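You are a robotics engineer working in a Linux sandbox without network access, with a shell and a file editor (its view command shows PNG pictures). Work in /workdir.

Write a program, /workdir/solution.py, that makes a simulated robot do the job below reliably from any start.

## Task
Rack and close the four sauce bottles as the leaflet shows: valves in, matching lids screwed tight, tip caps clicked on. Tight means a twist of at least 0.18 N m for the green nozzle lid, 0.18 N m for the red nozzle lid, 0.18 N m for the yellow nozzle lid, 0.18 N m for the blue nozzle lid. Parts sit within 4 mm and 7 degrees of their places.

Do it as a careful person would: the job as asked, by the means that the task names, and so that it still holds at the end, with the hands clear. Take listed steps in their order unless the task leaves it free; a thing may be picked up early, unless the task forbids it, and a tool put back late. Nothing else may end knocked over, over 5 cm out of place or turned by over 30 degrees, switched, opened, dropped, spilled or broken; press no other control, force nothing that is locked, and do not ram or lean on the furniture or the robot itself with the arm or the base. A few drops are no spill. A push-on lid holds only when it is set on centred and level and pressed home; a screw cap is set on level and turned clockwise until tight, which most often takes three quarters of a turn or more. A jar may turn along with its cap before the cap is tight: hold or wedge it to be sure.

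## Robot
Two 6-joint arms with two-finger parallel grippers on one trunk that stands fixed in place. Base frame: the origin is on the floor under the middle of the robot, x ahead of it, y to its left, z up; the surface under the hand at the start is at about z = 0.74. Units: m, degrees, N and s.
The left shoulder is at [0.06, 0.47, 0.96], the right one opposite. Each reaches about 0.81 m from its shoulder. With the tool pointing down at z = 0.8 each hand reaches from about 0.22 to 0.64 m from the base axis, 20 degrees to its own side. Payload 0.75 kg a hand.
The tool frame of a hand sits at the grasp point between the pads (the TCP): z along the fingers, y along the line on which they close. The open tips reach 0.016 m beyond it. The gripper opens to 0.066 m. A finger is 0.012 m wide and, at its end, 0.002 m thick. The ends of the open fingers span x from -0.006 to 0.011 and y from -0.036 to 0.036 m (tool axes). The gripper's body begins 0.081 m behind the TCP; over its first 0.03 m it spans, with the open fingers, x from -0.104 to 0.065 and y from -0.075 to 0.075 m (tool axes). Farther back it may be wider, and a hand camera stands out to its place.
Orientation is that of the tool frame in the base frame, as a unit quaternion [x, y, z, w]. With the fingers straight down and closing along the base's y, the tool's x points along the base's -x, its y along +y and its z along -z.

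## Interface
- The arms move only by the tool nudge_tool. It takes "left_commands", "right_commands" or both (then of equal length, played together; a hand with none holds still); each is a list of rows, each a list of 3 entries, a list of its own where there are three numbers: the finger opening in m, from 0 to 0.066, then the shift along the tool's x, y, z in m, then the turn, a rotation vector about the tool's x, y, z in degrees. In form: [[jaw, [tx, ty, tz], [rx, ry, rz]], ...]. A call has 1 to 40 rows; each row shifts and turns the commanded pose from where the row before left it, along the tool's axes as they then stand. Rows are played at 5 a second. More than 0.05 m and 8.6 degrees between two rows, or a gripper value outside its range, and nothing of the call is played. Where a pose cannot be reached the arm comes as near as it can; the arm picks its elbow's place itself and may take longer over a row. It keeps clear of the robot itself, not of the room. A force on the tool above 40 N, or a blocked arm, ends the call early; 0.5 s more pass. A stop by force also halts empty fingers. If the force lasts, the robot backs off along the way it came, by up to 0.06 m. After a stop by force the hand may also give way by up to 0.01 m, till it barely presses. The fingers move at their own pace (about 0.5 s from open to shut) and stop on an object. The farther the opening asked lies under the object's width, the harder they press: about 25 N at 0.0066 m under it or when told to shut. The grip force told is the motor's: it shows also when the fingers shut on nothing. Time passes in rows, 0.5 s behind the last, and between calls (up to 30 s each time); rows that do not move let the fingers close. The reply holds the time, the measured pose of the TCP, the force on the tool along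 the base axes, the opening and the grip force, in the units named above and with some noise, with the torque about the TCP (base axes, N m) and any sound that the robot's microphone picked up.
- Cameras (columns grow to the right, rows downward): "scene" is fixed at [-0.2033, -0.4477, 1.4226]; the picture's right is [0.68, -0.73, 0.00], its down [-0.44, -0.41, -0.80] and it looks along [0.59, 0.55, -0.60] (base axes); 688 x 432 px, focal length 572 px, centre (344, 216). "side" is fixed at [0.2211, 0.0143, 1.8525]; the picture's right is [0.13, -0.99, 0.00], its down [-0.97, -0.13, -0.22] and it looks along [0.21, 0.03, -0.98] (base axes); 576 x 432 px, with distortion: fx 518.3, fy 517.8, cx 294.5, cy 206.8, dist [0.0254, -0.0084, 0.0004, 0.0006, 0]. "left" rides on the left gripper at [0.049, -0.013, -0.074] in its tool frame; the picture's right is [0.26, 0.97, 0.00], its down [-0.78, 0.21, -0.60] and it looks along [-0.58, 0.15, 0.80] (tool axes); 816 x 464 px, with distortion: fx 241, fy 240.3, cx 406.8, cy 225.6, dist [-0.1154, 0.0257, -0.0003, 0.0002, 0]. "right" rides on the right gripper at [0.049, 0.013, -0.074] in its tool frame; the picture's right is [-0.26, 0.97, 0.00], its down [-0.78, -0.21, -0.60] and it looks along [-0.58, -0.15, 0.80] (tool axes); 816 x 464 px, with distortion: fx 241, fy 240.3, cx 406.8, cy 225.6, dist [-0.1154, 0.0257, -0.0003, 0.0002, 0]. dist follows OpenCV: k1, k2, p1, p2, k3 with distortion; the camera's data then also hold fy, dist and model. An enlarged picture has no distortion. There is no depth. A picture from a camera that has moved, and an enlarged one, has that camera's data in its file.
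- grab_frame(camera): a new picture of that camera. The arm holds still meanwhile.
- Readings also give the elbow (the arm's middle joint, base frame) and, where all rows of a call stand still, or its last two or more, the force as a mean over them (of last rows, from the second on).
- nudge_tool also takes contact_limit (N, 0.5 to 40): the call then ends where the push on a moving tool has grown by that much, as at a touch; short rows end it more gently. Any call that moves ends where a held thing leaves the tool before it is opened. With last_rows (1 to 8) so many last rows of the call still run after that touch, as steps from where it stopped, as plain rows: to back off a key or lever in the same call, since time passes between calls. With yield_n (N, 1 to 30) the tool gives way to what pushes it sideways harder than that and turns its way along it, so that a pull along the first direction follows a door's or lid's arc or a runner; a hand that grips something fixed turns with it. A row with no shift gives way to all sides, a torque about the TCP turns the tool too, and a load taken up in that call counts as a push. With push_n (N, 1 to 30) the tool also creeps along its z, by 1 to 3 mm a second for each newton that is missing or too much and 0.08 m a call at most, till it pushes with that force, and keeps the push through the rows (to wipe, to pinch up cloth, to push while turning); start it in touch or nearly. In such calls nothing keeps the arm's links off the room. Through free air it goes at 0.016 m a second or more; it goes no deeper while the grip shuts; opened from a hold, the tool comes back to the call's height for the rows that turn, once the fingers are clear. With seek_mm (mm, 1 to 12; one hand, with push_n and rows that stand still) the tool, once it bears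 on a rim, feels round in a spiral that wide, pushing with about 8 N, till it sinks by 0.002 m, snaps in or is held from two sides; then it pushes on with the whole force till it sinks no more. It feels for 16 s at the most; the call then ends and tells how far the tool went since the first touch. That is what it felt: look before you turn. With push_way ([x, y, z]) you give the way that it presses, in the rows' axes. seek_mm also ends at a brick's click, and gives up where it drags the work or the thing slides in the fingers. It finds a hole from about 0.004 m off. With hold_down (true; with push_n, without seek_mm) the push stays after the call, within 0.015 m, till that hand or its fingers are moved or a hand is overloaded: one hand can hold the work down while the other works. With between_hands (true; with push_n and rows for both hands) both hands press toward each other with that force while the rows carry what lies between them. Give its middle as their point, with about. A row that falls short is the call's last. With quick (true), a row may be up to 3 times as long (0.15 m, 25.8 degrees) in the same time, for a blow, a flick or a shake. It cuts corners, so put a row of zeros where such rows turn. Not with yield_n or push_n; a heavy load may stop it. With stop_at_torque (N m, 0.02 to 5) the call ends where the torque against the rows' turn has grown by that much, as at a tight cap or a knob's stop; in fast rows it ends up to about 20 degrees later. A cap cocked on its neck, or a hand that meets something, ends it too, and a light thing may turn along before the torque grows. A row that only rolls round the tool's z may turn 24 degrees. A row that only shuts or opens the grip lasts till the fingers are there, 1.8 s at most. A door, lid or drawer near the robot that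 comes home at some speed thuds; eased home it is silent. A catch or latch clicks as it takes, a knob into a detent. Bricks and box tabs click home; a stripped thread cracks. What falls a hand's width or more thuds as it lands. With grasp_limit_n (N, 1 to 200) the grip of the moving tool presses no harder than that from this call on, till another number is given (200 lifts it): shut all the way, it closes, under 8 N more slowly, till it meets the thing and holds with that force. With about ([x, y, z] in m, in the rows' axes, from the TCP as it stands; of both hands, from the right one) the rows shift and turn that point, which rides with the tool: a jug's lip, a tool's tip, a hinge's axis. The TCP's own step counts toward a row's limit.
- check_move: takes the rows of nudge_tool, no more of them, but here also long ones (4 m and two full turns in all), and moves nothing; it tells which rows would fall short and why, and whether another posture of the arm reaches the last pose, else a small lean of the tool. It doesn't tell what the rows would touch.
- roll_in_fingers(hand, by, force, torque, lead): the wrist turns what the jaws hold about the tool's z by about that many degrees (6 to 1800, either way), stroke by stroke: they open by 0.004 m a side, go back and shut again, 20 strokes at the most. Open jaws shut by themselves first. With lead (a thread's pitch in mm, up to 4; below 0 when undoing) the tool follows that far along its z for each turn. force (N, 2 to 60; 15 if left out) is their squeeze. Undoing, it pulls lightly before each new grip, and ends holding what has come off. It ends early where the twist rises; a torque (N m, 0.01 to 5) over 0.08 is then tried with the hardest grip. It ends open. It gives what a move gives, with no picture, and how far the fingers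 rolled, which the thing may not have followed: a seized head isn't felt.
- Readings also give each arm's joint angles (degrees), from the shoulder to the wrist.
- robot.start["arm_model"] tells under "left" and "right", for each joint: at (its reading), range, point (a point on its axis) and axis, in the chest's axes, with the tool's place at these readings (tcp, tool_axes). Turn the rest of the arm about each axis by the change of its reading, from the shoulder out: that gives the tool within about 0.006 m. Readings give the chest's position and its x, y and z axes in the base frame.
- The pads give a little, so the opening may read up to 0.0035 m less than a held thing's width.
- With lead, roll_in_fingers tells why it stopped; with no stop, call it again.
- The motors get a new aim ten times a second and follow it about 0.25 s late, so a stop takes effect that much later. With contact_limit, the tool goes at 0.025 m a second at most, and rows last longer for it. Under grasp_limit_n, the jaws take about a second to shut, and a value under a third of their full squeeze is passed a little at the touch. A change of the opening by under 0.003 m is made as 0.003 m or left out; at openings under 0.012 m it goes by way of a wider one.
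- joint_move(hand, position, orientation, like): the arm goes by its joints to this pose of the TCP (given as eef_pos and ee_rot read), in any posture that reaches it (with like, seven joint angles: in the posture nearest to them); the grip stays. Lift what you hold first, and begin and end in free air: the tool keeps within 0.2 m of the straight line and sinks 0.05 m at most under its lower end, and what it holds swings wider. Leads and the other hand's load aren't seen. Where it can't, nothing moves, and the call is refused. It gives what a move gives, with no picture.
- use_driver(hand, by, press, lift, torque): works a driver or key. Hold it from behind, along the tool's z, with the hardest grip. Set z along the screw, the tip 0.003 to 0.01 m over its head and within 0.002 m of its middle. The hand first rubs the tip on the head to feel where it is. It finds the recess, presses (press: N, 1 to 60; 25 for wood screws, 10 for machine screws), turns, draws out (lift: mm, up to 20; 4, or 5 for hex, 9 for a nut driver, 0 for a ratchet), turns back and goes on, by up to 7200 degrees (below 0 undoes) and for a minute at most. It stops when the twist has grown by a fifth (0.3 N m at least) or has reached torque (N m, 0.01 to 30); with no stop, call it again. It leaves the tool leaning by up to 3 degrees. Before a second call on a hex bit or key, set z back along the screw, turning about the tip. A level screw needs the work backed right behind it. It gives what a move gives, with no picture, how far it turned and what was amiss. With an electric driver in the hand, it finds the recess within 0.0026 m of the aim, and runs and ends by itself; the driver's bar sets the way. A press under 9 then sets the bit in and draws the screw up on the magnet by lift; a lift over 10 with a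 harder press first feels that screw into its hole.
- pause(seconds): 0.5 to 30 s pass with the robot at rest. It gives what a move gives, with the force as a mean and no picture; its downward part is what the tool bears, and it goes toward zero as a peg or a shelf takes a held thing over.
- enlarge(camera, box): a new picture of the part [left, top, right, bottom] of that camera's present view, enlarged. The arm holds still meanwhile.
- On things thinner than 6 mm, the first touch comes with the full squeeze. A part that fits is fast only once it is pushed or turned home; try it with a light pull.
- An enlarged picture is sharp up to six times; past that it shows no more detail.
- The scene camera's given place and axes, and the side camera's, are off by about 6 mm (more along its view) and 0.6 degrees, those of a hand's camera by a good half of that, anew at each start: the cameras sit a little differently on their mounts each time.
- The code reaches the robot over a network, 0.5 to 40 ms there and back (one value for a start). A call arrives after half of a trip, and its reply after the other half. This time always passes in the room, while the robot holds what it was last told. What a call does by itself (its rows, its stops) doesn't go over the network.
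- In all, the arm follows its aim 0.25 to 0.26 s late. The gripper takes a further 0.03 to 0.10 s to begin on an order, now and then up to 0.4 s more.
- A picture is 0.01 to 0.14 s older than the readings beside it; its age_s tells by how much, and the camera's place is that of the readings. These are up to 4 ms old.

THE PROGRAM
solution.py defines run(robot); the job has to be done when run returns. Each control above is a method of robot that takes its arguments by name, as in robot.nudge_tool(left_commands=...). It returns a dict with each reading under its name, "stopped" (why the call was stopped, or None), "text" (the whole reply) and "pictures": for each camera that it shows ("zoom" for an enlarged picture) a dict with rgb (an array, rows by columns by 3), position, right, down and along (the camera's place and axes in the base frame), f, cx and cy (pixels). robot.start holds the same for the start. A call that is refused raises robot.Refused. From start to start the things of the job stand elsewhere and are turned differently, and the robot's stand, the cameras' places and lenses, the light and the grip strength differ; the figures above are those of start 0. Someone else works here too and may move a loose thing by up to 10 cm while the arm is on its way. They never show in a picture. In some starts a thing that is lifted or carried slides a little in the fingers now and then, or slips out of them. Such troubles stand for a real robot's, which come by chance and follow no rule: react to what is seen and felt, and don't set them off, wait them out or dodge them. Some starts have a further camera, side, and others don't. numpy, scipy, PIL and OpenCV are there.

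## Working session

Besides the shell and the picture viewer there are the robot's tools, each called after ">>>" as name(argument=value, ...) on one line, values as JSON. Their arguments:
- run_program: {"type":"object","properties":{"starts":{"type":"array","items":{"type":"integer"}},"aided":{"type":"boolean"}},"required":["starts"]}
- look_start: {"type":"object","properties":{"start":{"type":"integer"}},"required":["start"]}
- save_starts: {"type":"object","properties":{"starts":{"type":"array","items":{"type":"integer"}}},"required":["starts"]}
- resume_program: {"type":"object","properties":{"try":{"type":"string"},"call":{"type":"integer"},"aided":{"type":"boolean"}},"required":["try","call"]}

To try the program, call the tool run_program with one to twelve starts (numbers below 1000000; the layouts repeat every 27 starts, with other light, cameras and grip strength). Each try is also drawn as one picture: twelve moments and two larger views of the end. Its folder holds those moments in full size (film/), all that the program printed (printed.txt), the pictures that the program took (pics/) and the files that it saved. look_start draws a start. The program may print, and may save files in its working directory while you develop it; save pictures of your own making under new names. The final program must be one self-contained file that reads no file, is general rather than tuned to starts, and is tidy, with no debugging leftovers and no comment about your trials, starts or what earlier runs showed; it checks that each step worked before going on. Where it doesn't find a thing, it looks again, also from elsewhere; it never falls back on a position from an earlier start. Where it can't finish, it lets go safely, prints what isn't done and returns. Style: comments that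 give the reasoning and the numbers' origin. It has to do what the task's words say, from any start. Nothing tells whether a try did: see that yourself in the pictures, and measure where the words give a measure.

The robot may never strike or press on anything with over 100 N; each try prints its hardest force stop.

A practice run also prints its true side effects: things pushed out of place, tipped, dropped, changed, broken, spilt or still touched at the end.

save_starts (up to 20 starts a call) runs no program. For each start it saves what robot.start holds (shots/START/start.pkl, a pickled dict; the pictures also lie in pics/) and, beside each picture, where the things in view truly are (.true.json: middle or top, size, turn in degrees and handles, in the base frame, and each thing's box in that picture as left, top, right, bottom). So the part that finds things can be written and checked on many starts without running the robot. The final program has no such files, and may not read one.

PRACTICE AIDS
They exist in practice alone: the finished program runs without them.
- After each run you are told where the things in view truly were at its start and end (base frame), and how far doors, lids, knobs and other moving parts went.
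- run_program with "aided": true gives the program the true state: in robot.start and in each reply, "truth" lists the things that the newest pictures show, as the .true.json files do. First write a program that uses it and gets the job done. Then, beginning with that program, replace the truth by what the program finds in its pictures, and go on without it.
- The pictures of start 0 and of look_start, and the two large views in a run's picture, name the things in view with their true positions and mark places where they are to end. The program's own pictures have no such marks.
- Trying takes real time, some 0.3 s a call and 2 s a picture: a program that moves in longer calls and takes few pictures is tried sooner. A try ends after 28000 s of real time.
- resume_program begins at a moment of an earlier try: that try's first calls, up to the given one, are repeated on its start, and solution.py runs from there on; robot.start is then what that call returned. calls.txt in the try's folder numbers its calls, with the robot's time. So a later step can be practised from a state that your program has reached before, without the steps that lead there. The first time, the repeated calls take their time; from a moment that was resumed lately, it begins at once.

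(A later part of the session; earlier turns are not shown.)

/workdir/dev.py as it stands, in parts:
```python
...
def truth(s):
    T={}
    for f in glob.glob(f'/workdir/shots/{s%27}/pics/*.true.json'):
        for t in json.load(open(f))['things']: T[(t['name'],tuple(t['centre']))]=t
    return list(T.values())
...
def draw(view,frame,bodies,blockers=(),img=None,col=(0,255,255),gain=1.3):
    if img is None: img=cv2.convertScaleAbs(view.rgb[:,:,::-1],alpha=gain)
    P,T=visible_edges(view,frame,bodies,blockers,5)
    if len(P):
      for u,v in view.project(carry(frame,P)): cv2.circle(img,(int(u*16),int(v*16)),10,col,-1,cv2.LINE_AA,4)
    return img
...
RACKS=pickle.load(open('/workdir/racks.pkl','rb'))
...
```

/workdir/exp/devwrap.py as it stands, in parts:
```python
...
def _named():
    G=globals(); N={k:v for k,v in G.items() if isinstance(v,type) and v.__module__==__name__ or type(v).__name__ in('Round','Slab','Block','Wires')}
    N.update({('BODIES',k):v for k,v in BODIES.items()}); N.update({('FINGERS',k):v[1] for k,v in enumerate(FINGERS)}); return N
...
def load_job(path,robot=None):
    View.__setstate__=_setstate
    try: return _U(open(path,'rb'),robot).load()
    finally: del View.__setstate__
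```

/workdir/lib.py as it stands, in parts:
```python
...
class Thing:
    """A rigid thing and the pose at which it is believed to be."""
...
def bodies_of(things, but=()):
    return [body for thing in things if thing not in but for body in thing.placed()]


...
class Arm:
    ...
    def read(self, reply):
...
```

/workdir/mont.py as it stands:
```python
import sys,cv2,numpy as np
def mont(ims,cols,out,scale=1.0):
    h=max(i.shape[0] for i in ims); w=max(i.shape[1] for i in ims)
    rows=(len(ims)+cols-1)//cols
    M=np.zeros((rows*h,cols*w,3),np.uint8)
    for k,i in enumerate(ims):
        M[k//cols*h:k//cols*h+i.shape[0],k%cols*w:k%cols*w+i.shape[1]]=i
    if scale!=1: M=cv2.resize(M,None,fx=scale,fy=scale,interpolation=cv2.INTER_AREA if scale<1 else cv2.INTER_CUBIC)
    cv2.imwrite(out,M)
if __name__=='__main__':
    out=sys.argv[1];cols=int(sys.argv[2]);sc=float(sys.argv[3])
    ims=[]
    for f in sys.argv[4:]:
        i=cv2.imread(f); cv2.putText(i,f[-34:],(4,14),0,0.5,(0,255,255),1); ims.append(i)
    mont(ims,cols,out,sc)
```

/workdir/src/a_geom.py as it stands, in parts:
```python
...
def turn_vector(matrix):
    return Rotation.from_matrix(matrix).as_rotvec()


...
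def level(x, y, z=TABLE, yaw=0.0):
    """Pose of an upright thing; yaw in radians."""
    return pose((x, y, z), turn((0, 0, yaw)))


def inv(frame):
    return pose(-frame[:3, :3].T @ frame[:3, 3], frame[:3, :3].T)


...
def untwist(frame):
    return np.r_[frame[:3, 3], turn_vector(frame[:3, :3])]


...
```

>>> run_program(starts=[0,1,16])

```text
start 0: the program ran to its end; ended at 66 s after 42 calls; force stops 0; side effects: none; picture: runs/012_start0/film.png
truly, at the start (base frame, m): black bottle plate middle [0.417, 0.021, 0.745], turned -90.0 degrees; mint sauce bottle middle [0.587, 0.31, 0.807], turned -117.0 degrees; drip valve middle [0.318, 0.231, 0.751], turned -141.0 degrees; red wine jus bottle middle [0.341, 0.347, 0.807], turned 67.0 degrees; drip valve middle [0.77, 0.408, 0.751], turned 109.0 degrees; mustard bottle middle [0.673, 0.344, 0.807], turned 174.0 degrees; drip valve middle [0.338, -0.148, 0.751], turned -113.0 degrees; aioli bottle middle [0.505, 0.334, 0.807], turned 2.0 degrees; drip valve middle [0.463, -0.312, 0.751], turned 29.0 degrees; green nozzle lid middle [0.562, -0.286, 0.767], turned -78.0 degrees; green tip cap middle [0.348, -0.292, 0.75], turned 124.0 degrees; red nozzle lid middle [0.69, -0.274, 0.767], turned 0.0 degrees; red tip cap middle [0.402, -0.295, 0.75], turned -111.0 degrees; yellow nozzle lid middle [0.409, -0.238, 0.767], turned -99.0 degrees; yellow tip cap middle [0.497, -0.229, 0.75], turned -113.0 degrees; blue nozzle lid middle [0.607, -0.211, 0.767], turned -100.0 degrees
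truly, at the end (base frame, m): black bottle plate middle [0.417, 0.021, 0.745], turned -90.0 degrees; mint sauce bottle middle [0.587, 0.31, 0.807], turned -117.0 degrees; drip valve middle [0.318, 0.231, 0.751], turned -141.0 degrees; red wine jus bottle middle [0.341, 0.347, 0.807], turned 67.0 degrees; drip valve middle [0.77, 0.408, 0.751], turned 109.0 degrees; mustard bottle middle [0.673, 0.344, 0.807], turned 174.0 degrees; drip valve middle [0.338, -0.148, 0.751], turned -113.0 degrees; aioli bottle middle [0.505, 0.334, 0.807], turned 2.0 degrees; drip valve middle [0.463, -0.312, 0.751], turned 29.0 degrees; green nozzle lid middle [0.562, -0.286, 0.767], turned -78.0 degrees; green tip cap middle [0.348, -0.292, 0.75], turned 124.0 degrees; red nozzle lid middle [0.69, -0.274, 0.767], turned 0.0 degrees; red tip cap middle [0.402, -0.295, 0.75], turned -111.0 degrees; yellow nozzle lid middle [0.409, -0.238, 0.767], turned -99.0 degrees; yellow tip cap middle [0.497, -0.229, 0.75], turned -113.0 degrees; blue nozzle lid middle [0.607, -0.211, 0.767], turned -100.0 degrees
42 64.90871977806091 6.584934745

start 1: the program ran to its end; ended at 60 s after 39 calls; force stops 0; side effects: none; picture: runs/012_start1/film.png
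truly, at the start (base frame, m): black bottle plate middle [0.338, 0.052, 0.745], turned -90.0 degrees; mint sauce bottle middle [0.488, 0.364, 0.807], turned -161.0 degrees; drip valve middle [0.371, 0.283, 0.751], turned -92.0 degrees; red wine jus bottle middle [0.236, 0.098, 0.807], turned -56.0 degrees; drip valve middle [0.379, 0.36, 0.751], turned -144.0 degrees; mustard bottle middle [0.619, 0.333, 0.807], turned -135.0 degrees; drip valve middle [0.491, -0.298, 0.751], turned -51.0 degrees; aioli bottle middle [0.236, 0.431, 0.807], turned -91.0 degrees; drip valve middle [0.254, -0.326, 0.751], turned -179.0 degrees; green nozzle lid middle [0.685, -0.261, 0.767], turned -124.0 degrees; green tip cap middle [0.224, -0.157, 0.75], turned -104.0 degrees; red nozzle lid middle [0.421, -0.198, 0.767], turned -116.0 degrees; red tip cap middle [0.268, -0.087, 0.75], turned -58.0 degrees; yellow nozzle lid middle [0.384, -0.281, 0.767], turned -67.0 degrees; yellow tip cap middle [0.275, -0.214, 0.75], turned -12.0 degrees; blue nozzle lid middle [0.514, -0.216, 0.767], turned 0.0 degrees
truly, at the end (base frame, m): black bottle plate middle [0.338, 0.052, 0.745], turned -90.0 degrees; mint sauce bottle middle [0.488, 0.364, 0.807], turned -161.0 degrees; drip valve middle [0.371, 0.283, 0.751], turned -92.0 degrees; red wine jus bottle middle [0.236, 0.098, 0.807], turned -56.0 degrees; drip valve middle [0.379, 0.36, 0.751], turned -144.0 degrees; mustard bottle middle [0.619, 0.333, 0.807], turned -135.0 degrees; drip valve middle [0.491, -0.298, 0.751], turned -51.0 degrees; aioli bottle middle [0.236, 0.431, 0.807], turned -91.0 degrees; drip valve middle [0.254, -0.326, 0.751], turned -179.0 degrees; green nozzle lid middle [0.685, -0.261, 0.767], turned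 -124.0 degrees; green tip cap middle [0.224, -0.157, 0.75], turned -104.0 degrees; red nozzle lid middle [0.421, -0.198, 0.767], turned -116.0 degrees; red tip cap middle [0.268, -0.087, 0.75], turned -58.0 degrees; yellow nozzle lid middle [0.384, -0.281, 0.767], turned -67.0 degrees; yellow tip cap middle [0.275, -0.214, 0.75], turned -12.0 degrees; blue nozzle lid middle [0.514, -0.216, 0.767], turned 0.0 degrees
39 61.040483236312866 6.668780179

start 16: the program ran to its end; ended at 60 s after 39 calls; force stops 0; side effects: none; picture: runs/012_start16/film.png
truly, at the start (base frame, m): black bottle plate middle [0.492, -0.018, 0.745], turned -92.0 degrees; mint sauce bottle middle [0.401, 0.358, 0.807], turned -59.0 degrees; drip valve middle [0.481, 0.274, 0.751], turned 95.0 degrees; red wine jus bottle middle [0.395, 0.092, 0.807], turned -137.0 degrees; drip valve middle [0.669, 0.339, 0.751], turned -54.0 degrees; mustard bottle middle [0.687, 0.212, 0.807], turned -100.0 degrees; drip valve middle [0.709, -0.29, 0.751], turned -150.0 degrees; aioli bottle middle [0.558, 0.33, 0.807], turned 58.0 degrees; drip valve middle [0.429, -0.357, 0.751], turned 18.0 degrees; green nozzle lid middle [0.524, -0.306, 0.767], turned -79.0 degrees; green tip cap middle [0.538, -0.24, 0.75], turned -60.0 degrees; red nozzle lid middle [0.604, -0.323, 0.767], turned -94.0 degrees; red tip cap middle [0.42, -0.09, 0.75], turned -125.0 degrees; yellow nozzle lid middle [0.39, -0.274, 0.767], turned 27.0 degrees; yellow tip cap middle [0.714, -0.346, 0.75], turned 128.0 degrees; blue nozzle lid middle [0.608, -0.253, 0.767], turned -87.0 degrees
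truly, at the end (base frame, m): black bottle plate middle [0.492, -0.018, 0.745], turned -92.0 degrees; mint sauce bottle middle [0.401, 0.358, 0.807], turned -59.0 degrees; drip valve middle [0.481, 0.274, 0.751], turned 95.0 degrees; red wine jus bottle middle [0.395, 0.092, 0.807], turned -137.0 degrees; drip valve middle [0.669, 0.339, 0.751], turned -54.0 degrees; mustard bottle middle [0.687, 0.212, 0.807], turned -100.0 degrees; drip valve middle [0.709, -0.29, 0.751], turned -150.0 degrees; aioli bottle middle [0.558, 0.33, 0.807], turned 58.0 degrees; drip valve middle [0.429, -0.357, 0.751], turned 18.0 degrees; green nozzle lid middle [0.524, -0.306, 0.767], turned -79.0 degrees; green tip cap middle [0.538, -0.24, 0.75], turned -60.0 degrees; red nozzle lid middle [0.604, -0.323, 0.767], turned -94.0 degrees; red tip cap middle [0.42, -0.09, 0.75], turned -125.0 degrees; yellow nozzle lid middle [0.39, -0.274, 0.767], turned 27.0 degrees; yellow tip cap middle [0.714, -0.346, 0.75], turned 128.0 degrees; blue nozzle lid middle [0.608, -0.253, 0.767], turned -87.0 degrees
39 62.03315329551697 6.489483559
```

```bash
cd /workdir; cat runs/012_*/dev.txt; cat >> dev.py <<'E'
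exec(open('/workdir/exp/devwrap.py').read().replace("v.__module__==__name__","v.__module__=='lib'"))
def log(*a): print(*[np.round(x,4).tolist() if isinstance(x,(np.ndarray,float)) else x for x in a])
def jobof(run,tag,k=-1): return load_job(sorted(glob.glob(f'/workdir/runs/{run}/job_{tag}_*.pkl'),key=lambda f:int(f.split('_')[-1][:-4]))[k])
def calls(run):
    f=open(f'/workdir/runs/{run}/calls.pkl','rb'); L=[]
    while True:
        try: L.append(pickle.load(f))
        except EOFError: return L
def tile(imgs,cols,scale,out):
    h,w=imgs[0].shape[:2]; imgs=[cv2.resize(i,(int(w*scale),int(h*scale)),interpolation=cv2.INTER_AREA) for i in imgs]
    while len(imgs)%cols: imgs.append(np.zeros_like(imgs[0]))
    cv2.imwrite(out,np.vstack([np.hstack(imgs[i:i+cols]) for i in range(0,len(imgs),cols)]))
def overlay(v,things,gain=1.2):
    img=cv2.convertScaleAbs(v.rgb[:,:,::-1],alpha=gain)
    for t in things: draw(v,t.frame,t.bodies,bodies_of(things,[t]),img)
    return img
def true_things(s):
    T=[]
    for t in truth(s):
        n=t['name'].split(); k=n[-1]
        if k=='plate': T.append(Thing(k,level(*t['centre'][:2],yaw=np.radians(t['yaw']+90))))
        else: T.append(Thing(k,level(*t['centre'][:2]),{'mint':'green','mustard':'yellow','aioli':'blue','drip':'orange'}.get(n[0],n[0])))
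    return T
E
cat > t21.py <<'E'
from dev import *
for s in (0,1,16):
    job=jobof(f'012_start{s}','look'); print(s,job.rack.place,np.degrees(turn_vector(job.rack.frame[:3,:3])),RACKS[s],len(job.views))
    for v,t,seen,cov in job.sightings:
        at=v.eye@seen; print(' ',v.arm.hand,(untwist(inv(t.frame)@at)*np.repeat([1000,57.3],3)).round(2),(np.sqrt(np.diag(cov))*np.repeat([1000,57.3],3)).round(2))
    if s==0:
        T=true_things(s)+[job.rack]; tile([overlay(v,T) for v in job.views],3,0.75,'v/a.png')
E
python3 t21.py
```

```text
[8] rack [0.5344, 0.0444, 0.74]
[25] left 8 [0.0, -0.75, 0.37, 1.27, 2.58, -0.27, 0.0, 0.04, 0.09, -0.06, -0.23, -0.0] [-0.0, 0.0, 0.0011, 0.0039, 0.0004, -0.0] [0.002, -0.001, 0.0, -0.0055, 0.0008, -0.0018]
[42] right 16 [0.55, -0.65, 0.43, 1.8, -3.73, -3.16, 0.0, 0.02, 0.03, 0.09, 0.3, -0.0] [-0.0028, -0.003, 0.0005, -0.0047, 0.0026, 0.0024] [0.0031, 0.0007, -0.0066, -0.0025, -0.0007, 0.0015]
[42] checkpoint look
[5] rack [0.4495, 0.0339, 0.74]
[22] left 8 [0.04, -0.06, 0.02, -2.33, -0.68, 0.4, 0.0, 0.02, -0.0, 0.05, 0.63, 0.0] [-0.0, -0.0, 0.0011, 0.0011, 0.0055, -0.0002] [-0.001, 0.0001, 0.0065, 0.0018, 0.0021, -0.0031]
[39] right 16 [0.04, -0.56, -0.17, 1.24, -1.08, 1.64, 0.0, 0.0, -0.04, -0.19, -0.09, 0.0] [0.0006, 0.0003, -0.0027, -0.0019, 0.0049, 0.0002] [-0.0029, -0.001, 0.0015, -0.0042, -0.0004, 0.0001]
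[39] checkpoint look
[5] rack [0.6257, -0.0234, 0.74]
[22] left 9 [0.01, -0.29, -0.19, 4.32, 0.37, 1.99, 0.0, -0.0, -0.03, 0.19, 0.22, -0.0] [-0.0, 0.0, 0.0011, 0.0031, 0.0053, -0.0] [0.002, -0.0026, 0.0095, -0.0004, 0.0032, -0.007]
[39] right 17 [0.37, -0.43, -0.28, -2.22, 0.76, 2.02, 0.0, 0.04, 0.01, -0.07, 0.71, 0.0] [-0.0024, -0.0016, 0.0002, -0.0015, 0.0028, 0.0016] [-0.0046, -0.0005, -0.0111, -0.0027, 0.0005, 0.0031]
[39] checkpoint look
0 [0.5585 0.0448 0.74  ] [0.     0.     1.3085] (0.563, 0.0352, 0) 16
  left [-37.72  19.41  45.6    0.76   8.89   0.63] [1.21 0.6  1.08 0.46 0.37 0.4 ]
  left [-0.99  0.25 -0.13  0.46 -0.66  0.46] [0.51 0.37 0.48 0.32 0.38 0.28]
  left [-0.7   0.98 -2.66  0.78  0.74  0.15] [0.21 0.28 0.49 0.23 0.27 0.08]
  left [0.28 0.4  0.56 0.02 0.16 0.14] [0.18 0.17 0.25 0.13 0.19 0.08]
  left [-16.05   4.04  17.15   1.15   2.76   0.84] [1.91 0.85 2.07 0.63 0.49 0.49]
  left [-4.63  3.51 10.34 -1.55 -4.75 -0.93] [1.47 1.75 2.64 0.67 1.05 0.34]
  left [ 1.33  4.18 -2.01  5.07  0.06  1.51] [1.17 1.01 3.62 0.5  0.42 0.17]
  left [ 0.79 -3.35  0.52 -2.89  0.89  0.28] [0.24 1.43 1.38 0.25 0.42 0.1 ]
  right [-0.92  0.18  0.51 -0.24  0.07 -0.09] [0.39 0.18 0.52 0.29 0.28 0.17]
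  right [-0.69  0.69 -0.   -0.23 -0.07 -0.21] [0.3  0.27 0.28 0.21 0.19 0.18]
  right [-0.51  0.65 -0.07  0.04  0.35  0.06] [0.2  0.24 0.44 0.14 0.25 0.06]
  right [-0.48  0.79  0.2  -0.12  0.25  0.08] [0.21 0.17 0.27 0.13 0.18 0.09]
  right [-1.17  0.6   1.58 -0.19 -1.25 -0.1 ] [1.16 0.51 1.39 0.5  0.41 0.35]
  right [-5.5  -4.19  6.16 -1.36  0.03 -0.93] [1.57 1.65 2.08 0.44 0.46 0.27]
  right [-0.21  0.9  -0.8   0.26 -0.27  0.22] [0.63 0.42 1.89 0.31 0.25 0.12]
  right [ -7.81 -47.93  27.18   0.42   0.76  -0.1 ] [0.27 1.56 1.17 0.21 0.41 0.08]
1 [0.4653 0.0387 0.74  ] [0.     0.     0.2338] (np.float64(0.44499809615320857), np.float64(0.04043632677491868), np.float64(0.5)) 16
  left [ 0.59  0.21 -0.11  0.07  0.1   0.02] [0.29 0.2  0.54 0.25 0.28 0.12]
  left [ 0.21 -0.23 -0.06 -0.08 -0.17 -0.09] [0.4  0.18 0.58 0.29 0.34 0.16]
  left [ 0.47  0.57  0.16 -0.5  -0.35 -0.32] [0.32 0.27 0.32 0.23 0.21 0.19]
  left [ 0.89  0.11 -0.71  0.15  0.47  0.18] [0.2  0.28 0.48 0.25 0.28 0.08]
  left [-0.74 -0.01  0.02 -0.06  0.33 -0.02] [0.17 0.16 0.26 0.14 0.19 0.08]
  left [ 0.52 -0.37  0.18 -0.02 -1.16 -0.19] [0.6  0.33 0.87 0.43 0.37 0.24]
  left [-3.28  3.95  5.49  1.18 -0.11  0.68] [1.   1.31 1.65 0.39 0.52 0.2 ]
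  left [ 1.37  3.73 -6.2   4.76 -0.19  1.39] [1.14 1.02 3.82 0.56 0.43 0.18]
  right [-0.28 -0.1  -0.21  0.13 -0.07  0.08] [0.31 0.17 0.46 0.23 0.29 0.12]
  right [ 0.06  0.03 -0.18 -0.39 -0.27 -0.33] [0.31 0.26 0.31 0.22 0.19 0.18]
  right [-0.07 -0.01 -0.04 -0.01  0.04  0.06] [0.19 0.24 0.44 0.15 0.27 0.06]
  right [0.41 0.11 0.24 0.09 0.07 0.09] [0.17 0.15 0.25 0.13 0.18 0.07]
  right [-20.57 -13.88  27.26  -1.66   5.37  -1.12] [0.52 0.33 0.62 0.29 0.25 0.21]
  right [-3.81 -4.24  6.2  -1.08  0.18 -0.75] [1.16 1.3  1.65 0.33 0.48 0.18]
  right [-0.47 -2.13  4.63 -2.36  2.98 -0.75] [1.37 0.9  3.56 0.44 0.38 0.18]
  right [ 0.27  0.04 -0.45  0.05  0.29 -0.06] [0.22 1.33 1.12 0.27 0.42 0.09]
16 [ 0.611  -0.0218  0.74  ] [ 0.      0.     -0.4582] (0.6133, -0.0148, 0) 16
  left [-0.26 -0.18  5.33 -0.81 -5.03 -0.31] [1.25 0.33 1.78 0.63 1.05 0.42]
  left [ 0.06 -0.11 -0.01 -0.05  0.11 -0.06] [0.36 0.16 0.59 0.26 0.53 0.13]
  left [ 0.46  0.71 -0.25 -0.4  -0.45 -0.17] [0.32 0.24 0.32 0.23 0.35 0.18]
  left [-0.49  0.21 -0.18  0.03  0.64 -0.03] [0.19 0.24 0.42 0.17 0.26 0.06]
  left [ 0.25 -0.53  0.32  0.08 -0.03  0.  ] [0.29 0.16 0.31 0.16 0.35 0.11]
  left [-1.57  0.56  5.03  1.21 -3.74  0.69] [1.29 0.59 1.74 0.61 0.97 0.38]
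  left [-4.48  5.11  7.39  1.82 -0.43  0.99] [1.53 1.73 2.03 0.4  0.58 0.24]
  left [-0.3   0.43  1.37 -0.08 -0.26 -0.17] [0.76 0.5  2.12 0.35 0.3  0.14]
  left [-0.26 -0.72 -0.06 -0.4   0.18  0.17] [0.22 1.58 1.49 0.26 0.45 0.09]
  right [-0.23 -0.9   5.21 -0.58 -5.   -0.19] [0.53 0.2  1.11 0.43 1.21 0.19]
  right [ 18.96   5.99 -14.93   3.61  -6.46   2.91] [0.86 0.38 0.71 0.39 0.9  0.3 ]
  right [0.43 0.04 0.1  0.05 0.23 0.  ] [0.19 0.27 0.49 0.21 0.29 0.07]
  right [-0.19 -0.11  0.33 -0.16 -0.14 -0.09] [0.31 0.17 0.34 0.17 0.51 0.11]
  right [ 50.98  41.64 -59.2    2.79 -19.41   1.34] [0.53 0.4  1.24 0.64 0.86 0.2 ]
  right [ -7.29 -10.19  14.85  -3.62  -2.62  -2.21] [1.61 2.27 2.73 0.58 1.01 0.33]
  right [ 0.28  1.02 -1.42  0.42 -0.57  0.2 ] [0.69 0.46 2.04 0.34 0.29 0.13]
  right [  2.31  35.63 -30.49   4.77   0.4   -1.05] [0.27 3.18 3.38 0.51 0.75 0.11]
```

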